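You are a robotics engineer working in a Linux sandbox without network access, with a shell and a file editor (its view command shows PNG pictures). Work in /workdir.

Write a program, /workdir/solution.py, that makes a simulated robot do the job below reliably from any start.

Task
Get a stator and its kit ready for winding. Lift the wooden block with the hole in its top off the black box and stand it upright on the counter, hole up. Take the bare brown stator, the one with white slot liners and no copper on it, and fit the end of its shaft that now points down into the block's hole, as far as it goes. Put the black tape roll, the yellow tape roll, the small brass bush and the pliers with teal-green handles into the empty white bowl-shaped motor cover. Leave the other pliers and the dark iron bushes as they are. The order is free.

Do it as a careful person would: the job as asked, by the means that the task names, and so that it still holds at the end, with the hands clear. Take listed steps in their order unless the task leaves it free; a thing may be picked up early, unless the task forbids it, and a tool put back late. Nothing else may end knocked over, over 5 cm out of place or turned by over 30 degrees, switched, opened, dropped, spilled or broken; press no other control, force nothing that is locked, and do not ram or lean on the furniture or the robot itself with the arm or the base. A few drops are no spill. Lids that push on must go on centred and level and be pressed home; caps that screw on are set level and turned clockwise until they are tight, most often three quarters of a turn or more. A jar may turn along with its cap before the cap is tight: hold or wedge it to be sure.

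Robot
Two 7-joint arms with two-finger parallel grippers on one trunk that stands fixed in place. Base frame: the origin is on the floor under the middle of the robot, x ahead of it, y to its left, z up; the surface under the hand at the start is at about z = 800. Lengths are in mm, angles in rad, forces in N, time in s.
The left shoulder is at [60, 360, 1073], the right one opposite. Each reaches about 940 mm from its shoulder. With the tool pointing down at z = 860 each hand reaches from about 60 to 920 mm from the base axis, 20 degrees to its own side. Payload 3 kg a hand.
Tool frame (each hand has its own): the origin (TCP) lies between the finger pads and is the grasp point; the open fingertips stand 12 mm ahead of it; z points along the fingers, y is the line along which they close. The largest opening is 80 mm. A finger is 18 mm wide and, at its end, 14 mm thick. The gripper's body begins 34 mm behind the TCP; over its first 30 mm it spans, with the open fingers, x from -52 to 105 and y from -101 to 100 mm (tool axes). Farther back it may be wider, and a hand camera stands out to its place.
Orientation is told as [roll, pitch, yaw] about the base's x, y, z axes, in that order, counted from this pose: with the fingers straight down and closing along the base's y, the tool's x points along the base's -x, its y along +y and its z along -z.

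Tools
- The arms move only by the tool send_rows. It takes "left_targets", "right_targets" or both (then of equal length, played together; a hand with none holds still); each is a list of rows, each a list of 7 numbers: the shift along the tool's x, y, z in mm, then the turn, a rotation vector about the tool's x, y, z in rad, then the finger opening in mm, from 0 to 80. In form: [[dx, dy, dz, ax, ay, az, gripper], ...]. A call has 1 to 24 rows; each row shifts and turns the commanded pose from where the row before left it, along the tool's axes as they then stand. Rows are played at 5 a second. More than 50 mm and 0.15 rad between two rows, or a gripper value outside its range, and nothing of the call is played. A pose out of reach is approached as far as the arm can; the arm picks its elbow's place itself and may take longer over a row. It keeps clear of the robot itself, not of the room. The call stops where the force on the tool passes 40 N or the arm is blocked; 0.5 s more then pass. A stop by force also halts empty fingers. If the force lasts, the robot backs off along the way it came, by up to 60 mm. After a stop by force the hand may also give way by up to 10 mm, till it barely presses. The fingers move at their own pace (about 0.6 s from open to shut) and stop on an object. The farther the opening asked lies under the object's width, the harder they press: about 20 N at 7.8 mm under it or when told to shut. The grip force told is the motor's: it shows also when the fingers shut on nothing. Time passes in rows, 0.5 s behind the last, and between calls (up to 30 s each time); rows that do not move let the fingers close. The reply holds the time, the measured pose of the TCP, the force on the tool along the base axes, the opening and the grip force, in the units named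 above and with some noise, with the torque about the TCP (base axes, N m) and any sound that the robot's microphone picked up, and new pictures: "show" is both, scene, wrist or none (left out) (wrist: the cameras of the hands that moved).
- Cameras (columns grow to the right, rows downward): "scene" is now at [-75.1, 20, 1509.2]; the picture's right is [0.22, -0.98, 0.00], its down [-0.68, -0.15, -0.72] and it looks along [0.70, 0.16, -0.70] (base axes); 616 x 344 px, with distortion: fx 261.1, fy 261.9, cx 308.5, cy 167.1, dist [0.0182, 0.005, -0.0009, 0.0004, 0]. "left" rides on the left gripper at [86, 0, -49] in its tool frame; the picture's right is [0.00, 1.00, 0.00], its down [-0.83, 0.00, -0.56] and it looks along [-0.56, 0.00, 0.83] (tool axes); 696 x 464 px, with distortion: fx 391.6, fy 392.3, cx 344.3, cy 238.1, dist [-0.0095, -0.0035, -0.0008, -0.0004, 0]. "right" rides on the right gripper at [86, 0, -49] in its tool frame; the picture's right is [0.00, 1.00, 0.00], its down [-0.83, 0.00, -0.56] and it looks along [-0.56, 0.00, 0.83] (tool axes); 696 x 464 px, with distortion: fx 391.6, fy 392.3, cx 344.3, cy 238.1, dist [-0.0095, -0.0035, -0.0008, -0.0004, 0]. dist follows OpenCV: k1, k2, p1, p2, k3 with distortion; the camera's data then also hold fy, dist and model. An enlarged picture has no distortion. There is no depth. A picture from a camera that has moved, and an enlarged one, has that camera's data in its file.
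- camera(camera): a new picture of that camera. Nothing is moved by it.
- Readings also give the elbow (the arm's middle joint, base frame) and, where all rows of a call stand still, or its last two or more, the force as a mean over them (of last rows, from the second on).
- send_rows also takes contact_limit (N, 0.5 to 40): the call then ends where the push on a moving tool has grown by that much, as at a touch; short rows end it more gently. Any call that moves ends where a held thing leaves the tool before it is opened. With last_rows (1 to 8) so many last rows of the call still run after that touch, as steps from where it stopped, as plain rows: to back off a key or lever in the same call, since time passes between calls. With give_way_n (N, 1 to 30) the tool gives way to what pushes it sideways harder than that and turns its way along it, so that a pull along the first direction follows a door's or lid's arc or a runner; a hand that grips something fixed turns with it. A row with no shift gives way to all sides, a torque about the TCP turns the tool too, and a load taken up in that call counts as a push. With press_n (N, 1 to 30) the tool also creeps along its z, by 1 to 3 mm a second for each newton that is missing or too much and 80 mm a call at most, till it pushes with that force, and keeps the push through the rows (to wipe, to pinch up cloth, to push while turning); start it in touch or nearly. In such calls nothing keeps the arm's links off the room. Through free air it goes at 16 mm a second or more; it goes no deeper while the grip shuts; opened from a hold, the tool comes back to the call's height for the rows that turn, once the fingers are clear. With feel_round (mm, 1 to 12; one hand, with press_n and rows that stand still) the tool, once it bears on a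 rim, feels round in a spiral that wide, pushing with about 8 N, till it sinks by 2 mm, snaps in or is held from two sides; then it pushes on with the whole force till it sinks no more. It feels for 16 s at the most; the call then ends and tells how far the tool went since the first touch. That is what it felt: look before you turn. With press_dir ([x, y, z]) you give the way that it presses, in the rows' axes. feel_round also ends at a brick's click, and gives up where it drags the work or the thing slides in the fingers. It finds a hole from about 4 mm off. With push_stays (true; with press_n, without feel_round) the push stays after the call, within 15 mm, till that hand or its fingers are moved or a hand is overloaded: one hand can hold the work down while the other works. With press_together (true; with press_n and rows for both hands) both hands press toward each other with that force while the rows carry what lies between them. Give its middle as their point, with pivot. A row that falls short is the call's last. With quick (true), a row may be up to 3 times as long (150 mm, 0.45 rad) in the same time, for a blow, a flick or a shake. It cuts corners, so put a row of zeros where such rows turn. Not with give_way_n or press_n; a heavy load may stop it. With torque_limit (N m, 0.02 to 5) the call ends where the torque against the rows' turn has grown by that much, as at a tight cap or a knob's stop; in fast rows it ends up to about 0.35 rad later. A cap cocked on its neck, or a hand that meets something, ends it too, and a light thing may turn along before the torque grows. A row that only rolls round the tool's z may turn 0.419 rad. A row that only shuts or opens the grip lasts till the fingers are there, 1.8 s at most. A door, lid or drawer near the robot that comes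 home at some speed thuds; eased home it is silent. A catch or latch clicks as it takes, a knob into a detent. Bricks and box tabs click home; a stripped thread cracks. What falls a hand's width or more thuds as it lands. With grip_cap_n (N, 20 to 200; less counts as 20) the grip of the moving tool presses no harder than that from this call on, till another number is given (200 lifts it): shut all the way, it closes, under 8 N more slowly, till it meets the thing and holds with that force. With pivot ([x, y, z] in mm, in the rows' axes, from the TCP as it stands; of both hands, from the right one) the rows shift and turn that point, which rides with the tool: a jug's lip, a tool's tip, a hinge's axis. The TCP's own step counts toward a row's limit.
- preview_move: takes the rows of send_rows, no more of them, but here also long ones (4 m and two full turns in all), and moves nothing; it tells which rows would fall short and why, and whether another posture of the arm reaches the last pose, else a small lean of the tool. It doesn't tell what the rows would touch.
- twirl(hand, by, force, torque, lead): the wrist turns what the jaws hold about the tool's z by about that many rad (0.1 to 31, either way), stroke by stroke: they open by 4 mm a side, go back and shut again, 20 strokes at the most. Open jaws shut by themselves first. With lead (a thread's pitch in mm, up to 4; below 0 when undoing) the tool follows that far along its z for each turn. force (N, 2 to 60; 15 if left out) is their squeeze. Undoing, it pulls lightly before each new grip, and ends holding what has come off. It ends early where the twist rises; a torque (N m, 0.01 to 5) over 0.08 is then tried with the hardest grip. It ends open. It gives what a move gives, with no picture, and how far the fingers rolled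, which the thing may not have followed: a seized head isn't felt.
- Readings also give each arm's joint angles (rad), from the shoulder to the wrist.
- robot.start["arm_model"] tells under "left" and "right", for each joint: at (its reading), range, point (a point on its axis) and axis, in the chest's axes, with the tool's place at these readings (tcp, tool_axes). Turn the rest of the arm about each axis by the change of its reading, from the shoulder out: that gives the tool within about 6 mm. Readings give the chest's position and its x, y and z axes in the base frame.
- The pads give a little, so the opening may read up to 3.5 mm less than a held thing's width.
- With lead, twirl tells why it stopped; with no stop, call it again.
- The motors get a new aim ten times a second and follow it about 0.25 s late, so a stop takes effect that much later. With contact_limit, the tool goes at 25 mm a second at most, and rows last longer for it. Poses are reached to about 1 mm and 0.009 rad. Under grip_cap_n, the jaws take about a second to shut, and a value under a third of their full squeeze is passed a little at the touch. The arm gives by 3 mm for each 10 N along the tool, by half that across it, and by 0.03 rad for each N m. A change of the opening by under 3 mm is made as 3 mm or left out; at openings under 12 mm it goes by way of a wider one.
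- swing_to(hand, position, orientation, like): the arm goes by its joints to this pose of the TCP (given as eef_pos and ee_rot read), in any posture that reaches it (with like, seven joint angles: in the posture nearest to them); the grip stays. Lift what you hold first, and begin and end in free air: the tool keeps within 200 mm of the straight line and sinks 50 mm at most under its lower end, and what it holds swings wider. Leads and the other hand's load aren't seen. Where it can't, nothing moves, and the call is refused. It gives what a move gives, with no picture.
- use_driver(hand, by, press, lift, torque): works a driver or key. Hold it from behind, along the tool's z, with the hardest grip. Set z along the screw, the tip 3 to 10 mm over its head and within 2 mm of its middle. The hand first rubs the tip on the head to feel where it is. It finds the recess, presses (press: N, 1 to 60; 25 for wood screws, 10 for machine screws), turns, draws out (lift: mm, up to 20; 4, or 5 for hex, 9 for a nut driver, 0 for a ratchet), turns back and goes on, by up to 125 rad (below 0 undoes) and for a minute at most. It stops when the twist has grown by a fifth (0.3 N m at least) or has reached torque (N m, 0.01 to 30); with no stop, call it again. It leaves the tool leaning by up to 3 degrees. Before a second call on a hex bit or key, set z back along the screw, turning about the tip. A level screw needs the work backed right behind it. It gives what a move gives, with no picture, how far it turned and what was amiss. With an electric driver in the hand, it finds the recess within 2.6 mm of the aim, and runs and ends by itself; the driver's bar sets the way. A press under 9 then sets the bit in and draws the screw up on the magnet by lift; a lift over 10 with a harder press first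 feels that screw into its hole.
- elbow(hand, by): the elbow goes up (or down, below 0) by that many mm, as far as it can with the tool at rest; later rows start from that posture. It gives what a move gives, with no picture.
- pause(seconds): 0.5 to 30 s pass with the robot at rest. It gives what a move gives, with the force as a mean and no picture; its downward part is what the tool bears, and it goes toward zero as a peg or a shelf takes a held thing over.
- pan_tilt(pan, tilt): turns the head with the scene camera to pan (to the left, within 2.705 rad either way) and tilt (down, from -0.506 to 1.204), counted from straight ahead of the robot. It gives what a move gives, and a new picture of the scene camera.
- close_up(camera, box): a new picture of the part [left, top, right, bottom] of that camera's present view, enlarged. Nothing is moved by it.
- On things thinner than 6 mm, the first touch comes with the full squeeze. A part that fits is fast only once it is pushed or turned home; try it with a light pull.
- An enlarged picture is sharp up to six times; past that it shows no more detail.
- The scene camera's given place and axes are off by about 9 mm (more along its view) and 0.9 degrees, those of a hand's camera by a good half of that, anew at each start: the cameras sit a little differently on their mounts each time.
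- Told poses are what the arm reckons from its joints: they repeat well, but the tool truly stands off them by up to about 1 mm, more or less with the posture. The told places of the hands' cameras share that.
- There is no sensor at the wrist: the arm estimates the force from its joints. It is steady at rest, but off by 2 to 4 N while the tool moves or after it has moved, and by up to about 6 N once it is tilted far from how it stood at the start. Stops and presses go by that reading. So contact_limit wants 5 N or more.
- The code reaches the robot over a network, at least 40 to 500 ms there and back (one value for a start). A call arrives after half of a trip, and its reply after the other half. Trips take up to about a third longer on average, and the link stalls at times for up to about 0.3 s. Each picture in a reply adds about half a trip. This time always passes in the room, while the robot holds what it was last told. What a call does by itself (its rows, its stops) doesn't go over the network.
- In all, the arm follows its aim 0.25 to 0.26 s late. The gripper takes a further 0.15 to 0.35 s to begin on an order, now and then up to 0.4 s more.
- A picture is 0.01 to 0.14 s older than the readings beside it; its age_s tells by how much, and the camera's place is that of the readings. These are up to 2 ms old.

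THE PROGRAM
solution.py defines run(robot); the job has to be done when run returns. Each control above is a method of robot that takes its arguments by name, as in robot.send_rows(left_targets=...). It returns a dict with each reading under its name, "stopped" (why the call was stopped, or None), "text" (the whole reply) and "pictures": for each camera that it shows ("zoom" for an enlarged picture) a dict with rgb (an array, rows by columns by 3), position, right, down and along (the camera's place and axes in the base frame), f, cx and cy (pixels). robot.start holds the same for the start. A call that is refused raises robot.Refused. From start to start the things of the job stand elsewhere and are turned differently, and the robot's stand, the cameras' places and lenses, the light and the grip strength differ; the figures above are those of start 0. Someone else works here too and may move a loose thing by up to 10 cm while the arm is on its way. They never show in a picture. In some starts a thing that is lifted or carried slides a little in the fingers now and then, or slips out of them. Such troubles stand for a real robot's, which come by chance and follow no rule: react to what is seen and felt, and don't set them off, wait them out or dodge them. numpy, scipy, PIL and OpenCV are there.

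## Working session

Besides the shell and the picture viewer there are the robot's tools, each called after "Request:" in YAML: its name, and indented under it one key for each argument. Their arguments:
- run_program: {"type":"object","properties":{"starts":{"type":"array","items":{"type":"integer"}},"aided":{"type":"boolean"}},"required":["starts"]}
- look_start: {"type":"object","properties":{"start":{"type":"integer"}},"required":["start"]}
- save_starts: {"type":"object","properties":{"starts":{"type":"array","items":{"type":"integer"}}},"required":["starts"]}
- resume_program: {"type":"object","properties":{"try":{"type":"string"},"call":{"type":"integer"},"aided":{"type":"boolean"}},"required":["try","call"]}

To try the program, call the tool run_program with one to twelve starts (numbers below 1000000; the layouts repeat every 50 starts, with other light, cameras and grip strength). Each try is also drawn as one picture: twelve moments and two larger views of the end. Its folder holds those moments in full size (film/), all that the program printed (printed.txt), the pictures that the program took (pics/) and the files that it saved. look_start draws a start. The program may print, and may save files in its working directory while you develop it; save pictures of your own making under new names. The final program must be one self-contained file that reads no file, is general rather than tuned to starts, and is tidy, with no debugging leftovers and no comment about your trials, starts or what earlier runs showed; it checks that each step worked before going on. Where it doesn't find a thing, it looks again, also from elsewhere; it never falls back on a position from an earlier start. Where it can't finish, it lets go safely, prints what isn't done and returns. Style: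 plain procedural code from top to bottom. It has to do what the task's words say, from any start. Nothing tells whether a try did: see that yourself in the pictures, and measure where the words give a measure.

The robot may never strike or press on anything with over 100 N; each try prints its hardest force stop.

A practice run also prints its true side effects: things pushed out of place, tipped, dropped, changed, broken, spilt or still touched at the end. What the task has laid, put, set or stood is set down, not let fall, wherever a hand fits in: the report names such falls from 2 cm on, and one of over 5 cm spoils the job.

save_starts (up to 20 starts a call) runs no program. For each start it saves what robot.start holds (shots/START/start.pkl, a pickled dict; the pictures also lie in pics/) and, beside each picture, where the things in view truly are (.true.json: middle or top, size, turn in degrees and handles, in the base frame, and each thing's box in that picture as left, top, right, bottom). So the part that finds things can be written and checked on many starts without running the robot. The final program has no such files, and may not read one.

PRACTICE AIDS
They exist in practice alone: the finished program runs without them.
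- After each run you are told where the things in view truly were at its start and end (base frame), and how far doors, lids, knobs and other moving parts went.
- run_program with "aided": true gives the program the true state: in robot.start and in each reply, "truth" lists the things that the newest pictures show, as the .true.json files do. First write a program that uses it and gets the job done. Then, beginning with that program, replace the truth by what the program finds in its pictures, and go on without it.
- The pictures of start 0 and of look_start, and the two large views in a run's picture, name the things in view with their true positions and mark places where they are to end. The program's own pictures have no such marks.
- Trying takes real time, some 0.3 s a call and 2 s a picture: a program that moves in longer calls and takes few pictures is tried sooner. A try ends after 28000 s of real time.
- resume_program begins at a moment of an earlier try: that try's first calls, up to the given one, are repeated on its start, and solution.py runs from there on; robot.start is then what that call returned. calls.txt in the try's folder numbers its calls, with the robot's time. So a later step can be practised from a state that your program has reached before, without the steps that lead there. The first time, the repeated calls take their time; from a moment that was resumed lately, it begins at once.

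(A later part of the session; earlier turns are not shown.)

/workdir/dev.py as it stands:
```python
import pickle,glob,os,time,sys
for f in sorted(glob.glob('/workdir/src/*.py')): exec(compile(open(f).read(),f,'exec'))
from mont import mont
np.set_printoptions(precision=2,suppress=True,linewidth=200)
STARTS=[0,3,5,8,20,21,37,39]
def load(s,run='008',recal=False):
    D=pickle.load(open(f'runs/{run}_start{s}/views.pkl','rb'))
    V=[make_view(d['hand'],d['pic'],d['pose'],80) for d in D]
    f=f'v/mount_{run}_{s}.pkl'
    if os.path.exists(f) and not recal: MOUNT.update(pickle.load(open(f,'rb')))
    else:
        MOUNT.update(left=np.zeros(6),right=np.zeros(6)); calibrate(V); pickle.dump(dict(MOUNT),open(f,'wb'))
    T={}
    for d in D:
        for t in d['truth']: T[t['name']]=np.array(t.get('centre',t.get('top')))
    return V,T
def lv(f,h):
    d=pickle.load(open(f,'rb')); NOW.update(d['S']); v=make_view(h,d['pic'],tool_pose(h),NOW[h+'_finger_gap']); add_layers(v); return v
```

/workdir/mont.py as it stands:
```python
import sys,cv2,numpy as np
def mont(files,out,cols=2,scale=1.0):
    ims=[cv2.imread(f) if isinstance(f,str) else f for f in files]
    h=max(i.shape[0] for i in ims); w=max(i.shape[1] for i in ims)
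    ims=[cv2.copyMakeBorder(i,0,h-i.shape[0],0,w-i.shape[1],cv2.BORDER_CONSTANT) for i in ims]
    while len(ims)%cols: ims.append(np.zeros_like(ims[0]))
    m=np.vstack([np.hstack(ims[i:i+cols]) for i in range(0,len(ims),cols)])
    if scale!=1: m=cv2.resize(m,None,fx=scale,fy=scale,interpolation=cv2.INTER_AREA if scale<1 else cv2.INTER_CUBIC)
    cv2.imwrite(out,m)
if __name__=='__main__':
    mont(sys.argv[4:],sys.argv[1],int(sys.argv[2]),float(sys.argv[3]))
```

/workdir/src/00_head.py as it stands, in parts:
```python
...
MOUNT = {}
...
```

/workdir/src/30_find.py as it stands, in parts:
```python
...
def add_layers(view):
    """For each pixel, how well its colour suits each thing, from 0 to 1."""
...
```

```bash
cd /workdir && cat src/60_job.py
```

```text
# ---------------------------------------------------------------- taking hold

def grasp_pose(name, thing, yaw, pitch):
    """The tool's pose on the thing; for the block and the pliers, yaw counts from their own."""
    if name == "block":
        axes = tool_axes(thing["yaw"] + yaw)
        return thing["at"] - 6 * UP + np.sign(pitch) * axes[:, 1] * (BLOCK_HALF[1] + HOLE_RADIUS) / 2, axes
    if name == "stator":
        return thing["at"] + (SHAFT_ABOVE - 25) * thing["axis"], turn(lean_of(thing["axis"])) @ tool_axes(yaw)
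    if name == "pliers":
        roll = np.clip(0.35 * thing["roll"], -0.12, 0.12) * np.cos(yaw)
        z = COUNTER + FINGERTIP + 0.5 + (GRIPS[name][0] / 2 + 14) * abs(roll)
        return at_height(thing["at"], z), tool_axes(thing["yaw"] + yaw, pitch, roll)
    axes = tool_axes(yaw, pitch)
    position = at_height(thing["at"], COUNTER + FINGERTIP + 5)
    if name == "black tape":
        position -= axes[:, 1] * BERTHS[name][1]
    return position, axes


def lean_of(axis):
    hinge = np.cross(UP, axis)
    return hinge / max(np.linalg.norm(hinge), 1e-9) * np.arccos(np.clip(axis[2], -1, 1))


def plan_grasp(name):
    """The hand, yaw and pitch with the most room round them, and what that costs."""
    yaws, pitches = np.arange(-np.pi, np.pi, np.pi / 12), (0.0, -0.15, 0.15, -0.3, 0.3)
    if name in ("block", "pliers"):
        yaws = (0.0, np.pi)
    if name in ("block", "stator"):
        pitches = (-0.01, 0.01) if name == "block" else (0.0,)
    points, tops = hand_points(GRIPS[name][0]), margins(name)
    plans = []
    for hand in SIDE:
        onward = 0.0
        if name in KIT:
            onward = 0.003 * apart(THINGS["cover"]["at"], SHOULDER[hand])
        if name == "stator":
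            onward = strain(hand, THINGS["block"]["at"] + 160 * UP, tool_axes(easy_yaw(hand, THINGS["block"]["at"])))
        for yaw, pitch in itertools.product(yaws, pitches):
            pose = grasp_pose(name, THINGS[name], yaw, pitch)
            cost = onward + strain(hand, *pose) / 2 + strain(hand, *shifted(pose, 130 * UP)) / 2 + 3 * abs(pitch)
            cost += 5 * (name == "pliers" and yaw > 0)
            cost += 3 * sum(apart(p, pose[0]) < 15 and np.trace(axes.T @ pose[1]) > 2.8 for p, axes in BLOCKED)
            if np.isfinite(cost):
                tight = crowding(pose, points, tops)
                plans.append((cost + tight, tight, hand, yaw, pitch))
    return min(plans)[1:] if plans else None


def take(robot, name):
    """Come down on the thing, looking twice on the way, and grip it. Returns the hand, or None."""
    plan = locate(robot, name) and plan_grasp(name)
    if not plan:
        return None
    _, hand, yaw, pitch = plan
    opening, least, most = GRIPS[name]
    park(robot, OTHER[hand])
    OPENING[hand] = 80.0
    for distance in (130.0, 55.0):
        thing = THINGS[name]
        back = thing.get("axis", UP)
        hover = shifted(grasp_pose(name, thing, yaw, pitch), distance * back)
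        if distance > 100:
            travel(robot, hand, hover)
        else:
            OPENING[hand] = opening
            move(robot, hand, [hover])
        seen = remember(name, find([look(robot, hand)], name, around(thing["at"], distance)))
        if not seen or apart(seen["at"], thing["at"]) > 10:
            move(robot, hand, [shifted(hover, (130 - distance) * back)])
            return None
        if "yaw" in seen:
            change = wrapped(2 * (seen["yaw"] - thing["yaw"])) / 2 if name == "block" else seen["yaw"] - thing["yaw"]
            if abs(wrapped(change)) > 0.2:
                return None
            seen["yaw"] = thing["yaw"] + change
    pose = grasp_pose(name, THINGS[name], yaw, pitch)
    near = shifted(pose, (45 if name == "stator" else 25) * back)
    move(robot, hand, [near], step=15)
    if settle(robot, hand, near) and feel_to(robot, hand, pose, 7) < 4.5:
        if least < set_fingers(robot, hand, 0) < most:
            return hand
        set_fingers(robot, hand, opening)
    BLOCKED.append(pose)
    move(robot, hand, [shifted(tool_pose(hand), 100 * back)])
    return None


def in_hand(hand, points):
    position, axes = tool_pose(hand)
    return (np.asarray(points) - position) @ axes


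def lost(robot, hand, name):
    """Whether the thing has left the fingers; if so, it has to be looked for under them."""
    if holds(hand):
        return False
    print(f"The {name} slipped out of the fingers.")
    LAST_SEEN[name] = tool_pose(hand)[0]
    let_go(robot, hand, GRIPS[name][0])
    return True


def let_go(robot, hand, opening):
    set_fingers(robot, hand, opening)
    pose = tool_pose(hand)
    move(robot, hand, [shifted(pose, rise * UP) for rise in (8, 20, 40, 110)])


# ---------------------------------------------------------------- the kit

def plan_berth(hand, name, middle, level):
    """The best pose in which to let go inside the cover, and its cost.

    middle is the thing's place in the tool's axes; level is the tool's pitch and roll at which it lies level."""
    cover = THINGS["cover"]["at"]
    points, tops = hand_points(GRIPS[name][2]), margins("cover")
    rim = relief("cover", THINGS["cover"])
    plans = []
    for yaw in np.arange(-np.pi, np.pi, np.pi / 18):
        for pitch in (0.42, 0.3, 0.52, 0.62, -0.2, -0.3) if name == "pliers" else (0.0, -0.15, 0.15, -0.3, 0.3, 0.4):
            if name == "pliers":
                axes = tool_axes(yaw, level[0] + pitch, level[1])
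                nose = yaw + np.pi * (pitch < 0)
                position = cover + 12 * UP + heading(nose) * (47 - NOSE * np.cos(pitch))
                cost = 6 * abs(abs(pitch) - 0.42) + 1 - np.cos(nose - ROOM.get("nose", nose))
            else:
                axes = tool_axes(yaw, pitch)
                angle, out = BERTHS[name]
                wanted = heading(ROOM["nose"] + angle)
                way = axes[:, 1] if name == "black tape" else heading(yaw) * np.sign(heading(yaw) @ wanted + 1e-6)
                position = at_height(cover + out * way - axes @ middle, COUNTER + 38)
                cost = 2 * abs(pitch) + abs(pitch - level[0]) + 2 * (1 - way @ wanted)
            cost += strain(hand, position, axes) / 2 + strain(hand, position + 80 * UP, axes) / 2
            if np.isfinite(cost):
                cost += 0.2 * max(sinking(position + points @ axes.T, rim).max(), 0)
                plans.append((cost + crowding((position, axes), points, tops) / 2, (position, axes)))
    return min(plans, key=lambda plan: plan[0]) if plans else (np.inf, None)


def in_cover(view, name):
    """Whether the thing's colour shows inside the cover."""
    cover = THINGS["cover"]["at"]
    z, reach, least = {"pliers": (70, 100, 400), "black tape": (35, 50, 500),
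                       "yellow tape": (35, 50, 150), "bush": (28, 48, 60)}[name]
    grid = level_grid(*around(cover, reach), COUNTER + z, 1.0)
    colour = ndimage.binary_opening(warp(view, name, grid) * warp(view, "room", grid) > 0.5, np.ones((3, 3)))
    return np.sum(colour & (np.linalg.norm(grid[..., :2] - cover[:2], axis=2) < reach)) > least


def put_away(robot, name):
    """Put one thing of the kit into the cover; tells whether it is there."""
    if not locate(robot, "cover"):
        return False
    if "nose" not in ROOM:
        hand = min(SIDE, key=lambda h: apart(SHOULDER[h], LAST_SEEN.get("pliers", THINGS["cover"]["at"])))
        berth = plan_berth(hand, "pliers", np.zeros(3), (0, 0))[1]
        ROOM["nose"] = bearing(THINGS["cover"]["at"] - berth[0]) if berth else 0.0
    hand = take(robot, name)
    if not hand:
        return False
    thing, home = THINGS.pop(name), tool_pose(hand)
    roll, pitch, _ = NOW[hand + "_ee_rot"]
    if name == "pliers":
        shape = box_points((HANDLE_LINE[0, 0], NOSE), (-26, 26), (-12,)) @ turn(UP * thing["yaw"]).T
        level = pitch, -roll
    else:
        outer, height = RINGS[name][1:]
        shape = box_points((-outer, outer), (-outer, outer), (-height,))
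        level = pitch, 0.0
    load, middle = in_hand(hand, thing["at"] + shape), in_hand(hand, thing["at"] - 9 * UP)
    move(robot, hand, [shifted(home, rise * UP) for rise in (4, 12, 25, 45)])
    for _ in range(4):
        if lost(robot, hand, name):
            return False
        berth = locate(robot, "cover", [OTHER[hand]]) and plan_berth(hand, name, middle, level)[1]
        if not berth:
            break
        cover, over = THINGS["cover"], shifted(berth, 75 * UP)
        if not travel(robot, hand, over, load, 30):
            continue
        seen = remember("cover", find([look(robot, hand)], "cover", around(cover["at"], 130)))
        if not seen or apart(seen["at"], cover["at"]) > 8:
            continue
        berth = shifted(berth, seen["at"] - cover["at"])
        move(robot, hand, [shifted(berth, 50 * UP)])
        if holds(hand) and feel_to(robot, hand, shifted(berth, -12 * UP), 6) < 42 and holds(hand):
            let_go(robot, hand, NOW[hand + "_finger_gap"] + (10 if name == "pliers" else 5))
            LAST_SEEN[name] = cover["at"]
            return in_cover(look(robot, hand), name)
        if holds(hand):
            move(robot, hand, [over])
    put_back(robot, hand, name, home, load)
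    return False


def put_back(robot, hand, name, home, load):
    """Set the thing down where it was taken."""
    if holds(hand):
        park(robot, OTHER[hand])
        travel(robot, hand, shifted(home, 30 * UP), load, 25)
    if not lost(robot, hand, name):
        feel_to(robot, hand, home, 15)
        let_go(robot, hand, GRIPS[name][0])


# ---------------------------------------------------------------- the block

def plan_stand(hand, block):
    """Where to stand the held block: on bare counter, well away from its edges and from all else."""
    def room(mask):
        return cv2.distanceTransform(mask.astype(np.uint8), cv2.DIST_L2, 5) * MAP_CELL

    needed = [relief(name, thing) > 0 for name, thing in THINGS.items() if name != "box"]
    clear = room(ROOM["bare"] & (heights(None, 0.0) <= MAP_STEP))
    aside = room(~np.any(needed + [np.zeros(clear.shape)], 0))
    position, axes = tool_pose(hand)
    plans = []
    for spin in (0.0, np.pi / 2, -np.pi / 2, np.pi / 4, -np.pi / 4):
        footprint = box_points(*[(-half, half) for half in BLOCK_HALF[:2]], (0,), 4) @ turn(UP * (block["yaw"] + spin)).T
        kernel = (stencil(footprint[:, :2], 1.0, MAP_CELL) > 0).astype(np.uint8)
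        least = cv2.erode(clear, kernel, borderValue=0)
        score = np.minimum(least, 40) + 0.25 * np.minimum(cv2.erode(aside, kernel), 110) - 4 * abs(spin)
        score -= 0.02 * np.linalg.norm(ROOM["grid"] - block["at"], axis=2)
        best, spot = peak(np.where(least > 8, score, -np.inf), ROOM["grid"])
        spin = turn(UP * spin)
        pose = spot + 2 * BLOCK_HALF[2] * UP + spin @ (position - block["at"]), spin @ axes
        plans.append((best - 3 * strain(hand, *pose), pose))
    best, pose = max(plans, key=lambda plan: plan[0])
    return pose if np.isfinite(best) else None


def stand_block(robot):
    """Lift the block with one finger in its hole and one on its side, and stand it on the counter."""
    block = locate(robot, "block")
    if not block or on_counter(block):
        return bool(block)
    hand = take(robot, "block")
    if not hand:
        return False
    block, home = THINGS.pop("block"), tool_pose(hand)
    underside = box_points(*[(-half, half) for half in BLOCK_HALF[:2]], (-2 * BLOCK_HALF[2],))
    load = in_hand(hand, block["at"] + underside @ turn(UP * block["yaw"]).T)
    goal = plan_stand(hand, block)
    if goal and not move(robot, hand, [shifted(home, rise * UP) for rise in (2, 5, 10, 18)]):
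        if travel(robot, hand, shifted(goal, 22 * UP), load, 20) and holds(hand):
            if feel_to(robot, hand, shifted(goal, -6 * UP), 14) < 22 and holds(hand):
                let_go(robot, hand, GRIPS["block"][0])
                LAST_SEEN["block"] = goal[0]
                block = remember("block", find([look(robot, hand)], "block", around(goal[0], 40)))
                return bool(block) and on_counter(block)
    put_back(robot, hand, "block", home, load)
    return False


# ---------------------------------------------------------------- the stator

def upright_stator(view, near):
    """The stator where it hangs or stands about upright, the middle of its upper face near that point."""
    places = np.concatenate([level_grid(*around(near, 13), near[2] + dz, 2.5).reshape(-1, 3) for dz in (4, -4, -12, -20)])
    stator = fit_stator([view], places, [np.zeros(3)])
    return stator if stator["score"] > LEAST_SCORE["stator"] else None


def seated(stator, block):
    end = stator["at"] - SHAFT_BELOW * stator["axis"]
    return apart(end, block["at"]) < HOLE_RADIUS and abs(block["at"][2] - end[2] - HOLE_DEPTH) < 7


def seat_stator(robot):
    """Take the stator by its upper shaft, raise it on its lower end, and sink that to the bottom of the hole."""
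    hand = locate(robot, "block") and take(robot, "stator")
    if not hand:
        return False
    stator, (position, axes) = THINGS.pop("stator"), tool_pose(hand)
    end = stator["at"] - SHAFT_BELOW * stator["axis"]
    face = in_hand(hand, stator["at"])
    raising = []
    for share in np.linspace(0, 1, 11):
        swing = turn(-share * lean_of(stator["axis"]))
        raising.append((end + swing @ (position - end), swing @ axes))
    core = box_points((-CORE_RADIUS, CORE_RADIUS), (-CORE_RADIUS, CORE_RADIUS), (CORE_THICKNESS + 10,))
    load = face + np.vstack([core[np.hypot(*core.T[:2]) < CORE_RADIUS + 5], [0, 0, SHAFT_BELOW + 10]])
    move(robot, hand, raising[1:] + [shifted(raising[-1], rise * UP) for rise in (3, 8, 16, 30)])
    for _ in range(4):
        if lost(robot, hand, "stator"):
            return False
        block = locate(robot, "block", [OTHER[hand]])
        if not block:
            break
        yaw = coordinates(hand, *raising[-1])[5]
        middle = easy_yaw(hand, block["at"])
        axes = tool_axes(np.clip(yaw, middle - 2.2, middle + 2.2))
        over = block["at"] + (SHAFT_BELOW + 35) * UP - axes @ face, axes
        park(robot, OTHER[hand])
        if not travel(robot, hand, over, load, 20):
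            continue
        held = upright_stator(look(robot, hand), over[0] + axes @ face)
        if not held or not holds(hand):
            continue
        face = in_hand(hand, held["at"])
        axes = turn(-lean_of(held["axis"])) @ tool_pose(hand)[1]
        mouth = block["at"] + SHAFT_BELOW * UP - axes @ face, axes
        move(robot, hand, [shifted(mouth, 12 * UP)], step=10)
        settle(robot, hand, shifted(mouth, 12 * UP))
        if holds(hand) and feel_to(robot, hand, shifted(mouth, -20 * UP), 8) < 10 and holds(hand):
            if 2 < feel_to(robot, hand, shifted(mouth, -(HOLE_DEPTH + 8) * UP), 20) < 20 and holds(hand):
                let_go(robot, hand, GRIPS["stator"][0])
                LAST_SEEN["stator"] = block["at"]
                stator = upright_stator(look(robot, hand), block["at"] + (SHAFT_BELOW - HOLE_DEPTH + 8) * UP)
                return bool(stator) and seated(stator, block) and bool(remember("stator", stator))
        if holds(hand):
            move(robot, hand, [over], step=15)
            THINGS.pop("block")
    put_back(robot, hand, "stator", raising[-1], load)
    return False


# ---------------------------------------------------------------- the job

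def run(robot):
    for store in (NOW, ROOM, THINGS, LAST_SEEN, BLOCKED):
        store.clear()
    note(robot.start)
    for hand in SIDE:
        OPENING[hand], MOUNT[hand] = 80.0, np.zeros(6)
    survey(robot)
    done = set()
    early = [name for name in BERTHS if name in THINGS and "cover" in THINGS and (plan_grasp(name) or [9])[0] < 2.5]
    for name in (*early, "block", "stator", *KIT):
        for _ in range(5):
            if name in done or (name == "stator" and "block" not in done):
                break
            if stand_block(robot) if name == "block" else seat_stator(robot) if name == "stator" else put_away(robot, name):
                done.add(name)
    for hand in SIDE:
        park(robot, hand)
    missing = [name for name in ("block", "stator", *KIT) if name not in done]
    print("Not done: " + ", ".join(missing) if missing else "All done.")
```

```bash
cd /workdir && ls runs/009_start0 | head -20; wc runs/009_start0/log.txt; grep -v "travel" runs/009_start0/log.txt | cut -c1-230 | head -120
```

```text
calls.txt
film
film.png
log.txt
mount.pkl
pics
printed.txt
room.pkl
solution.py
view001.pkl
view002.pkl
view003.pkl
view004.pkl
view005.pkl
view006.pkl
view007.pkl
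view008.pkl
view009.pkl
view010.pkl
view011.pkl
  661  6228 69155 runs/009_start0/log.txt
54 calibrate [[view1,view2,view3,view4,view5,view6,view7,view8,view9,view10,view11,view12,view13]] -> None {left=[0.54,-0.72,-2.43,-0.01,0.00,-0.00] right=[1.87,-0.48,-1.57,0.00,-0.00,-0.01]}
54 find [[view1,view2,view3,view4,view5,view6,view7,view8,view9,view10,view11,view12,view13],yellow tape] -> {score=0.69 at=[490.5,210.5,818.0]} TRUE [490.0, 210.0, 809.0] -90.0 0
54 find [[view1,view2,view3,view4,view5,view6,view7,view8,view9,view10,view11,view12,view13],black tape] -> {score=0.36 at=[507.5,331.5,818.0]} TRUE [507.0, 331.0, 809.0] -90.0 0
54 find [[view1,view2,view3,view4,view5,view6,view7,view8,view9,view10,view11,view12,view13],bush] -> {score=0.52 at=[515.0,22.0,814.0]} TRUE [515.0, 21.0, 807.0] 117.0 0
54 find [[view1,view2,view3,view4,view5,view6,view7,view8,view9,view10,view11,view12,view13],cover] -> {score=0.41 at=[639.0,71.0,863.0]} TRUE [640.0, 70.0, 807.0] -90.0 None
54 find [[view1,view2,view3,view4,view5,view6,view7,view8,view9,view10,view11,view12,view13],pliers] -> {score=1.00 at=[404.1,378.7,814.5] roll=0.34 yaw=-0.09} TRUE [450.0, 365.0, 808.0] -5.0 18
54 find [[view1,view2,view3,view4,view5,view6,view7,view8,view9,view10,view11,view12,view13],block] -> {score=0.51 at=[610.5,-228.5,955.0] yaw=1.57} TRUE [610.0, -230.0, 905.0] -90.0 0
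54 find [[view1,view2,view3,view4,view5,view6,view7,view8,view9,view10,view11,view12,view13],stator] -> {score=0.30 at=[392.3,97.1,854.9] axis=[-0.01,-0.51,0.86]} TRUE [392.0, 90.0, 866.0] -82.0 31
54 map_room [[view1,view2,view3,view4,view5,view6,view7,view8,view9,view10,view11,view12,view13]] -> None 
54 plan_grasp [yellow tape] -> [0.52,left,-1.83,0.00] 
54 plan_grasp [black tape] -> [0.52,left,-0.52,-0.15] 
54 plan_grasp [bush] -> [0.56,left,0.00,-0.15] 
54 plan_berth [left,pliers,[0.00,0.00,0.00],[0,0]] -> [0.54,[[605.4,129.1,875.0],rpy[-0.00,0.42,-1.05]]] 
54 plan_grasp [yellow tape] -> [0.52,left,-1.83,0.00] 
87 find [[view14],yellow tape] -> {score=0.69 at=[490.0,211.5,818.0]} TRUE [490.0, 210.0, 809.0] -90.0 0
89 find [[view15],yellow tape] -> {score=0.64 at=[490.0,212.0,818.0]} TRUE [490.0, 210.0, 809.0] -90.0 0
93 feel_to [left,[[490.0,212.0,817.0],rpy[0.00,0.00,-1.83]],7] -> 0.42 [489.9,211.9,816.6] F[0.40,-1.30,-0.20] gap 54.1
95 set_fingers [left,0] -> 38.1 [489.8,212.0,816.6] F[0.40,-1.10,-0.20] gap 38.1
95 take [yellow tape] -> left 
97 plan_berth [left,yellow tape,[0.04,0.18,7.6],[0.00,0.00]] -> [0.14,[[618.1,59.1,838.0],rpy[0.00,0.00,-2.62]]] 
100 find [[view16],cover] -> None TRUE [640.0, 70.0, 807.0] -90.0 None
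116 find [[view17,view18],cover] -> {score=0.50 at=[640.0,69.5,863.0]} TRUE [640.0, 70.0, 807.0] -90.0 None
116 plan_berth [left,yellow tape,[0.04,0.18,7.6],[0.00,0.00]] -> [0.29,[[616.3,65.5,838.0],rpy[0.00,0.00,-2.97]]] 
123 plan_berth [left,yellow tape,[0.04,0.18,7.6],[0.00,0.00]] -> [0.29,[[616.3,65.5,838.0],rpy[0.00,0.00,-2.97]]] 
125 plan_berth [left,yellow tape,[0.04,0.18,7.6],[0.00,0.00]] -> [0.29,[[616.3,65.5,838.0],rpy[0.00,0.00,-2.97]]] 
136   STOP left stopped in row 3 (left hand): the force on the tool changed by as much as was asked; the c [490.6,212.3,822.7] [0.0, -1.4, 0.8]
137   STOP left stopped in row 1 (left hand): the force on the tool changed by as much as was asked; the c [490.5,212.0,822.7] [0.3, -0.7, 1.6]
137 feel_to [left,[[489.8,212.0,816.6],rpy[0.00,0.00,-1.83]],15] -> 6.1 [490.5,212.0,822.7] F[0.30,-0.70,1.60] gap 36.5
139 set_fingers [left,54] -> 54.6 [490.5,212.0,822.7] F[0.30,-0.90,1.00] gap 54.6
141 put_away [yellow tape] -> False 
149 find [[view19,view20],yellow tape] -> {score=0.74 at=[490.0,211.5,818.0]} TRUE [490.0, 210.0, 809.0] -82.0 0
149 plan_grasp [yellow tape] -> [0.52,left,-1.83,0.00] 
157 find [[view21],yellow tape] -> {score=0.69 at=[489.5,212.0,818.0]} TRUE [490.0, 210.0, 809.0] -82.0 0
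159 find [[view22],yellow tape] -> {score=0.63 at=[490.0,213.0,818.0]} TRUE [490.0, 210.0, 809.0] -82.0 0
163 feel_to [left,[[490.0,213.0,817.0],rpy[0.00,0.00,-1.83]],7] -> 0.20 [489.8,213.0,817.0] F[0.20,0.60,0.80] gap 54.1
165 set_fingers [left,0] -> 36.6 [489.7,213.0,817.0] F[0.30,0.60,0.80] gap 36.6
165 take [yellow tape] -> left 
167 plan_berth [left,yellow tape,[0.05,0.26,8.0],[0.00,0.00]] -> [0.27,[[616.5,65.1,838.0],rpy[0.00,0.00,0.17]]] 
172 find [[view23],cover] -> None TRUE [640.0, 70.0, 807.0] -90.0 None
185 find [[view24,view25],cover] -> {score=0.49 at=[640.5,70.0,863.0]} TRUE [640.0, 70.0, 807.0] -90.0 None
185 plan_berth [left,yellow tape,[0.05,0.26,8.0],[0.00,0.00]] -> [0.14,[[619.5,58.2,838.0],rpy[0.00,0.00,-2.62]]] 
191 plan_berth [left,yellow tape,[0.05,0.26,8.0],[0.00,0.00]] -> [0.14,[[619.5,58.2,838.0],rpy[0.00,0.00,-2.62]]] 
193 plan_berth [left,yellow tape,[0.05,0.26,8.0],[0.00,0.00]] -> [0.14,[[619.5,58.2,838.0],rpy[0.00,0.00,-2.62]]] 
201   STOP left stopped in row 4 (left hand): the force on the tool changed by as much as was asked; the c [489.9,213.6,827.0] [0.3, -0.3, -0.1]
202   STOP left stopped in row 2 (left hand): the force on the tool changed by as much as was asked; the c [489.6,211.9,825.8] [0.9, -1.6, 0.7]
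202 feel_to [left,[[489.7,213.0,817.0],rpy[0.00,0.00,-1.83]],15] -> 8.9 [489.6,211.9,825.8] F[0.90,-1.60,0.70] gap 36.2
204 set_fingers [left,54] -> 54.2 [489.2,213.3,825.6] F[1.50,-1.20,0.00] gap 54.2
206 put_away [yellow tape] -> False 
218 find [[view26,view27],yellow tape] -> {score=0.73 at=[489.0,211.0,818.0]} TRUE [489.0, 210.0, 809.0] -82.0 0
218 plan_grasp [yellow tape] -> [0.52,left,-1.83,0.00] 
226 find [[view28],yellow tape] -> {score=0.70 at=[489.0,211.5,818.0]} TRUE [489.0, 210.0, 809.0] -82.0 0
228 find [[view29],yellow tape] -> {score=0.63 at=[489.0,212.5,818.0]} TRUE [489.0, 210.0, 809.0] -82.0 0
234 feel_to [left,[[489.0,212.5,817.0],rpy[0.00,0.00,-1.83]],7] -> 1.36 [488.9,212.1,815.7] F[1.50,-2.10,-0.10] gap 54.1
237 set_fingers [left,0] -> 36.6 [488.8,212.3,815.8] F[1.50,-1.90,-0.10] gap 36.6
237 take [yellow tape] -> left 
239 plan_berth [left,yellow tape,[0.25,0.13,6.8],[0.00,0.00]] -> [0.18,[[620.0,58.0,838.0],rpy[0.00,0.00,0.52]]] 
244 find [[view30],cover] -> None TRUE [640.0, 70.0, 807.0] -90.0 None
258 find [[view31,view32],cover] -> {score=0.51 at=[640.5,69.5,863.0]} TRUE [640.0, 70.0, 807.0] -90.0 None
258 plan_berth [left,yellow tape,[0.25,0.13,6.8],[0.00,0.00]] -> [0.19,[[618.2,61.3,838.0],rpy[0.00,0.00,0.35]]] 
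264 plan_berth [left,yellow tape,[0.25,0.13,6.8],[0.00,0.00]] -> [0.19,[[618.2,61.3,838.0],rpy[0.00,0.00,0.35]]] 
265 plan_berth [left,yellow tape,[0.25,0.13,6.8],[0.00,0.00]] -> [0.19,[[618.2,61.3,838.0],rpy[0.00,0.00,0.35]]] 
279 feel_to [left,[[488.8,212.3,815.8],rpy[0.00,0.00,-1.83]],15] -> 2.50 [489.5,212.2,818.2] F[-0.10,-0.90,4.6] gap 36.6
281 set_fingers [left,54] -> 53.6 [489.5,212.2,818.3] F[-0.40,-1.50,-0.60] gap 53.6
283 put_away [yellow tape] -> False 
291 find [[view33,view34],yellow tape] -> {score=0.74 at=[489.0,211.0,818.0]} TRUE [489.0, 210.0, 809.0] -83.0 0
291 plan_grasp [yellow tape] -> [0.52,left,-1.83,0.00] 
299 find [[view35],yellow tape] -> {score=0.69 at=[489.0,211.5,818.0]} TRUE [489.0, 210.0, 809.0] -83.0 0
301 find [[view36],yellow tape] -> {score=0.64 at=[489.0,211.0,818.0]} TRUE [489.0, 210.0, 809.0] -83.0 0
308 feel_to [left,[[489.0,211.0,817.0],rpy[0.00,0.00,-1.83]],7] -> 0.57 [488.8,211.2,817.5] F[0.40,-0.80,-0.10] gap 53.6
310 set_fingers [left,0] -> 36.6 [488.7,211.2,817.3] F[0.10,-0.90,0.30] gap 36.6
310 take [yellow tape] -> left 
312 plan_berth [left,yellow tape,[-0.16,0.34,8.3],[0.01,0.00]] -> [0.19,[[618.0,61.7,838.0],rpy[0.00,0.00,-2.79]]] 
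316 find [[view37],cover] -> None TRUE [640.0, 70.0, 807.0] -90.0 None
332 find [[view38,view39],cover] -> {score=0.48 at=[640.5,70.0,863.0]} TRUE [640.0, 70.0, 807.0] -90.0 None
332 plan_berth [left,yellow tape,[-0.16,0.34,8.3],[0.01,0.00]] -> [0.14,[[619.7,58.4,838.0],rpy[0.00,0.00,-2.62]]] 
337 plan_berth [left,yellow tape,[-0.16,0.34,8.3],[0.01,0.00]] -> [0.14,[[619.7,58.4,838.0],rpy[0.00,0.00,-2.62]]] 
339 plan_berth [left,yellow tape,[-0.16,0.34,8.3],[0.01,0.00]] -> [0.14,[[619.7,58.4,838.0],rpy[0.00,0.00,-2.62]]] 
347 feel_to [left,[[488.7,211.2,817.3],rpy[0.00,0.01,-1.83]],15] -> 3.12 [488.8,211.5,820.4] F[0.30,-0.20,7.7] gap 36.5
350 set_fingers [left,54] -> 54.6 [488.8,211.3,820.4] F[1.50,-1.40,0.10] gap 54.6
351 put_away [yellow tape] -> False 
363 find [[view40,view41],yellow tape] -> {score=0.75 at=[488.5,210.5,818.0]} TRUE [489.0, 210.0, 809.0] -82.0 0
363 plan_grasp [yellow tape] -> [0.52,left,-1.83,0.00] 
371 find [[view42],yellow tape] -> {score=0.70 at=[488.5,211.5,818.0]} TRUE [489.0, 210.0, 809.0] -82.0 0
374 find [[view43],yellow tape] -> {score=0.64 at=[488.5,212.0,818.0]} TRUE [489.0, 210.0, 809.0] -82.0 0
378 feel_to [left,[[488.5,212.0,817.0],rpy[0.00,0.00,-1.83]],7] -> 0.58 [488.5,211.7,817.5] F[1.00,-1.90,-0.10] gap 54.1
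380 set_fingers [left,0] -> 36.6 [488.3,211.7,817.4] F[1.00,-1.80,-0.10] gap 36.6
380 take [yellow tape] -> left 
381 plan_berth [left,yellow tape,[0.34,0.12,8.4],[0.00,0.00]] -> [0.18,[[620.1,58.1,838.0],rpy[0.00,0.00,0.52]]] 
387 find [[view44],cover] -> None TRUE [640.0, 70.0, 807.0] -90.0 None
401 find [[view45,view46],cover] -> {score=0.50 at=[640.5,70.0,863.0]} TRUE [640.0, 70.0, 807.0] -90.0 None
401 plan_berth [left,yellow tape,[0.34,0.12,8.4],[0.00,0.00]] -> [0.18,[[620.1,58.1,838.0],rpy[0.00,0.00,0.52]]] 
407 plan_berth [left,yellow tape,[0.34,0.12,8.4],[0.00,0.00]] -> [0.18,[[620.1,58.1,838.0],rpy[0.00,0.00,0.52]]] 
409 plan_berth [left,yellow tape,[0.34,0.12,8.4],[0.00,0.00]] -> [0.18,[[620.1,58.1,838.0],rpy[0.00,0.00,0.52]]] 
419 feel_to [left,[[488.3,211.7,817.4],rpy[0.00,0.00,-1.83]],15] -> 0.73 [487.7,211.3,817.5] F[1.20,-0.50,1.30] gap 36.6
421 set_fingers [left,54] -> 53.6 [487.7,211.3,817.5] F[1.30,-0.60,1.50] gap 53.6
423 put_away [yellow tape] -> False 
423 plan_grasp [black tape] -> [0.52,left,-0.52,-0.15] 
430 find [[view47],black tape] -> {score=0.46 at=[506.0,332.5,818.0]} TRUE [507.0, 331.0, 809.0] -90.0 0
433 find [[view48],black tape] -> {score=0.39 at=[504.5,331.5,818.0]} TRUE [507.0, 331.0, 809.0] -90.0 0
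437 feel_to [left,[[493.8,312.9,817.0],rpy[0.00,-0.15,-0.52]],7] -> 0.77 [493.1,313.3,817.0] F[1.20,-1.80,1.50] gap 26.4
439 set_fingers [left,0] -> 14.6 [493.0,313.1,817.2] F[1.00,-2.00,1.80] gap 14.6
439 take [black tape] -> left 
441 plan_berth [left,black tape,[0.32,21.7,8.2],[-0.15,0.00]] -> [0.17,[[640.5,69.6,838.0],rpy[0.00,0.00,-1.05]]] 
446 find [[view49],cover] -> None TRUE [640.0, 70.0, 807.0] -90.0 None
458 find [[view50,view51],cover] -> {score=0.49 at=[640.0,70.0,863.0]} TRUE [640.0, 70.0, 807.0] -90.0 None
458 plan_berth [left,black tape,[0.32,21.7,8.2],[-0.15,0.00]] -> [0.17,[[640.0,69.6,838.0],rpy[0.00,0.00,-1.05]]] 
465 plan_berth [left,black tape,[0.32,21.7,8.2],[-0.15,0.00]] -> [0.17,[[640.0,69.6,838.0],rpy[0.00,0.00,-1.05]]] 
466 plan_berth [left,black tape,[0.32,21.7,8.2],[-0.15,0.00]] -> [0.17,[[640.0,69.6,838.0],rpy[0.00,0.00,-1.05]]] 
478 feel_to [left,[[493.0,313.1,817.2],rpy[0.00,-0.15,-0.52]],15] -> 0.46 [492.6,313.3,817.3] F[1.50,-1.00,1.00] gap 14.6
480 set_fingers [left,26] -> 25.4 [492.6,313.2,817.2] F[0.60,-1.10,1.10] gap 25.4
482 put_away [black tape] -> False 
489 find [[view52,view53],black tape] -> {score=0.42 at=[505.0,334.0,818.0]} TRUE [505.0, 333.0, 809.0] -85.0 0
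489 plan_grasp [black tape] -> [0.01,left,-0.52,-0.15] 
495 find [[view54],black tape] -> {score=0.42 at=[503.5,334.5,818.0]} TRUE [505.0, 333.0, 809.0] -85.0 0
497 find [[view55],black tape] -> {score=0.39 at=[503.0,333.0,818.0]} TRUE [505.0, 333.0, 809.0] -85.0 0
501 feel_to [left,[[492.2,314.4,817.0],rpy[0.00,-0.15,-0.52]],7] -> 0.69 [491.8,313.9,817.2] F[0.10,-0.80,0.70] gap 26.2
503 set_fingers [left,0] -> 14.6 [491.8,314.0,817.2] F[0.20,-0.60,0.70] gap 14.6
503 take [black tape] -> left 
505 plan_berth [left,black tape,[0.98,22.0,8.3],[-0.15,0.00]] -> [0.17,[[640.0,68.9,838.0],rpy[0.00,0.00,-1.05]]] 
510 find [[view56],cover] -> None TRUE [640.0, 70.0, 807.0] -90.0 None
```

View /workdir/start0/pics/000_scene.png

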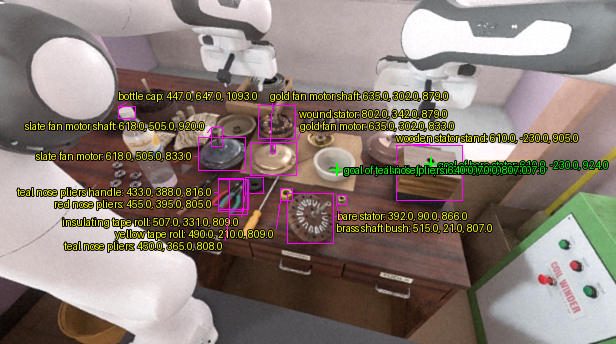

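```bash
cd /workdir && awk '$1>=95 && $1<=142' runs/009_start0/log.txt | cut -c1-220; echo ....; grep -n -E "put_away|stand_block|seat_stator|upright|in_cover|SOUND" runs/009_start0/log.txt | cut -c1-200
```

```text
95 set_fingers [left,0] -> 38.1 [489.8,212.0,816.6] F[0.40,-1.10,-0.20] gap 38.1
95 take [yellow tape] -> left 
97 plan_berth [left,yellow tape,[0.04,0.18,7.6],[0.00,0.00]] -> [0.14,[[618.1,59.1,838.0],rpy[0.00,0.00,-2.62]]] 
100 travel [left,[[618.1,59.1,913.0],rpy[0.00,0.00,-2.62]]] -> True [618.1,58.5,913.7] F[0.20,-1.70,0.00] gap 38.1
100 find [[view16],cover] -> None TRUE [640.0, 70.0, 807.0] -90.0 None
112 travel [right,[[584.8,6.3,1161.7],rpy[0.00,0.39,0.00]]] -> True [586.3,7.3,1162.5] F[-0.70,-0.50,-0.80] gap 80.0
116 travel [right,[[627.4,3.92,1168.1],rpy[-0.00,0.29,1.40]]] -> True [626.9,2.80,1168.4] F[-1.10,-0.70,0.50] gap 80.0
116 find [[view17,view18],cover] -> {score=0.50 at=[640.0,69.5,863.0]} TRUE [640.0, 70.0, 807.0] -90.0 None
116 plan_berth [left,yellow tape,[0.04,0.18,7.6],[0.00,0.00]] -> [0.29,[[616.3,65.5,838.0],rpy[0.00,0.00,-2.97]]] 
123 travel [left,[[616.3,65.5,913.0],rpy[0.00,0.00,-2.97]]] -> False [591.0,109.4,970.2] F[0.40,-0.70,0.50] gap 36.5
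123 plan_berth [left,yellow tape,[0.04,0.18,7.6],[0.00,0.00]] -> [0.29,[[616.3,65.5,838.0],rpy[0.00,0.00,-2.97]]] 
125 travel [left,[[616.3,65.5,913.0],rpy[0.00,0.00,-2.97]]] -> False [592.9,106.5,965.2] F[0.50,-0.20,0.00] gap 36.5
125 plan_berth [left,yellow tape,[0.04,0.18,7.6],[0.00,0.00]] -> [0.29,[[616.3,65.5,838.0],rpy[0.00,0.00,-2.97]]] 
126 travel [left,[[616.3,65.5,913.0],rpy[0.00,0.00,-2.97]]] -> False [592.8,106.5,965.3] F[0.40,-0.20,0.10] gap 36.5
133 travel [left,[[489.8,212.0,846.6],rpy[0.00,0.00,-1.83]]] -> True [490.3,212.0,846.5] F[-0.40,-0.70,0.40] gap 36.5
136   STOP left stopped in row 3 (left hand): the force on the tool changed by as much as was asked; the c [490.6,212.3,822.7] [0.0, -1.4, 0.8]
137   STOP left stopped in row 1 (left hand): the force on the tool changed by as much as was asked; the c [490.5,212.0,822.7] [0.3, -0.7, 1.6]
137 feel_to [left,[[489.8,212.0,816.6],rpy[0.00,0.00,-1.83]],15] -> 6.1 [490.5,212.0,822.7] F[0.30,-0.70,1.60] gap 36.5
139 set_fingers [left,54] -> 54.6 [490.5,212.0,822.7] F[0.30,-0.90,1.00] gap 54.6
141 put_away [yellow tape] -> False 
....
51:141 put_away [yellow tape] -> False 
79:206 put_away [yellow tape] -> False 
105:283 put_away [yellow tape] -> False 
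131:351 put_away [yellow tape] -> False 
157:423 put_away [yellow tape] -> False 
180:482 put_away [black tape] -> False 
206:544 put_away [black tape] -> False 
232:606 put_away [black tape] -> False 
258:666 put_away [black tape] -> False 
272:696   SOUND ['heard: thud']
280:717 put_away [black tape] -> False 
295:748 in_cover [view83,bush] -> True TRUE [611.0, 104.0, 833.0] 42.0 20
296:748 put_away [bush] -> True 
311:781 stand_block [] -> True 
317:790 seat_stator [] -> False 
326:806 seat_stator [] -> False 
338:839 upright_stator [view97,[454.7,-224.4,995.5]] -> {score=0.33 at=[454.7,-223.3,995.8] axis=[0.00,-0.01,1.00]} TRUE [453.0, -223.0, 1006.0] -83.0 0
345:869 upright_stator [view100,[453.7,-222.4,995.5]] -> {score=0.32 at=[454.2,-224.1,994.0] axis=[-0.00,0.00,1.00]} TRUE [452.0, -223.0, 1004.0] -84.0 0
351:882 upright_stator [view101,[453.7,-222.4,937.5]] -> {score=0.40 at=[453.7,-225.5,921.5] axis=[-0.01,-0.00,1.00]} TRUE [452.0, -226.0, 931.0] -83.0 0
352:882 seat_stator [] -> False 
372:945 seat_stator [] -> False 
392:1017 seat_stator [] -> False 
420:1093 put_away [yellow tape] -> False 
446:1159 put_away [yellow tape] -> False 
472:1225 put_away [yellow tape] -> False 
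490:1263 in_cover [view158,yellow tape] -> True TRUE [620.0, 42.0, 825.0] 135.0 90
491:1263 put_away [yellow tape] -> True 
511:1331 put_away [black tape] -> False 
531:1398 put_away [black tape] -> False 
551:1468 put_away [black tape] -> False 
571:1536 put_away [black tape] -> False 
591:1605 put_away [black tape] -> False 
617:1667 put_away [pliers] -> False 
632:1698   SOUND ['heard: thud']
640:1715 put_away [pliers] -> False 
649:1736 put_away [pliers] -> False 
654:1740 put_away [pliers] -> False 
659:1744 put_away [pliers] -> False 
```

```bash
cd /workdir && cat >> dev.py <<'E'
def rv(run,n,layers=True):
    d=pickle.load(open(f'runs/{run}/view{n:03d}.pkl','rb'))
    if os.path.exists(f'runs/{run}/mount.pkl'): MOUNT.update(pickle.load(open(f'runs/{run}/mount.pkl','rb')))
    v=dict(d['view']); v['rgb']=cv2.imdecode(d['jpg'],cv2.IMREAD_COLOR); v['truth']=d['truth']
    if layers: add_layers(v)
    return v
def show(run,ns,out,cols=3,scale=0.7):
    fs=[]
    for n in ns:
        v=rv(run,n,False); im=np.ascontiguousarray(v['rgb'][...,::-1]); cv2.putText(im,str(n),(5,25),0,0.9,(0,255,255),2); f=f'v/_t{n}.png'; cv2.imwrite(f,im); fs.append(f)
    mont(fs,out,cols,scale)
    for f in fs: os.remove(f)
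E
cat > sv.py <<'E'
exec(open('/workdir/dev.py').read())
show(sys.argv[1],[int(a) for a in sys.argv[4:]],'v/s.png',int(sys.argv[2]),float(sys.argv[3]))
E
python3 sv.py 009_start0 2 0.8 16 23 49 17
```

```text
(no output)
```

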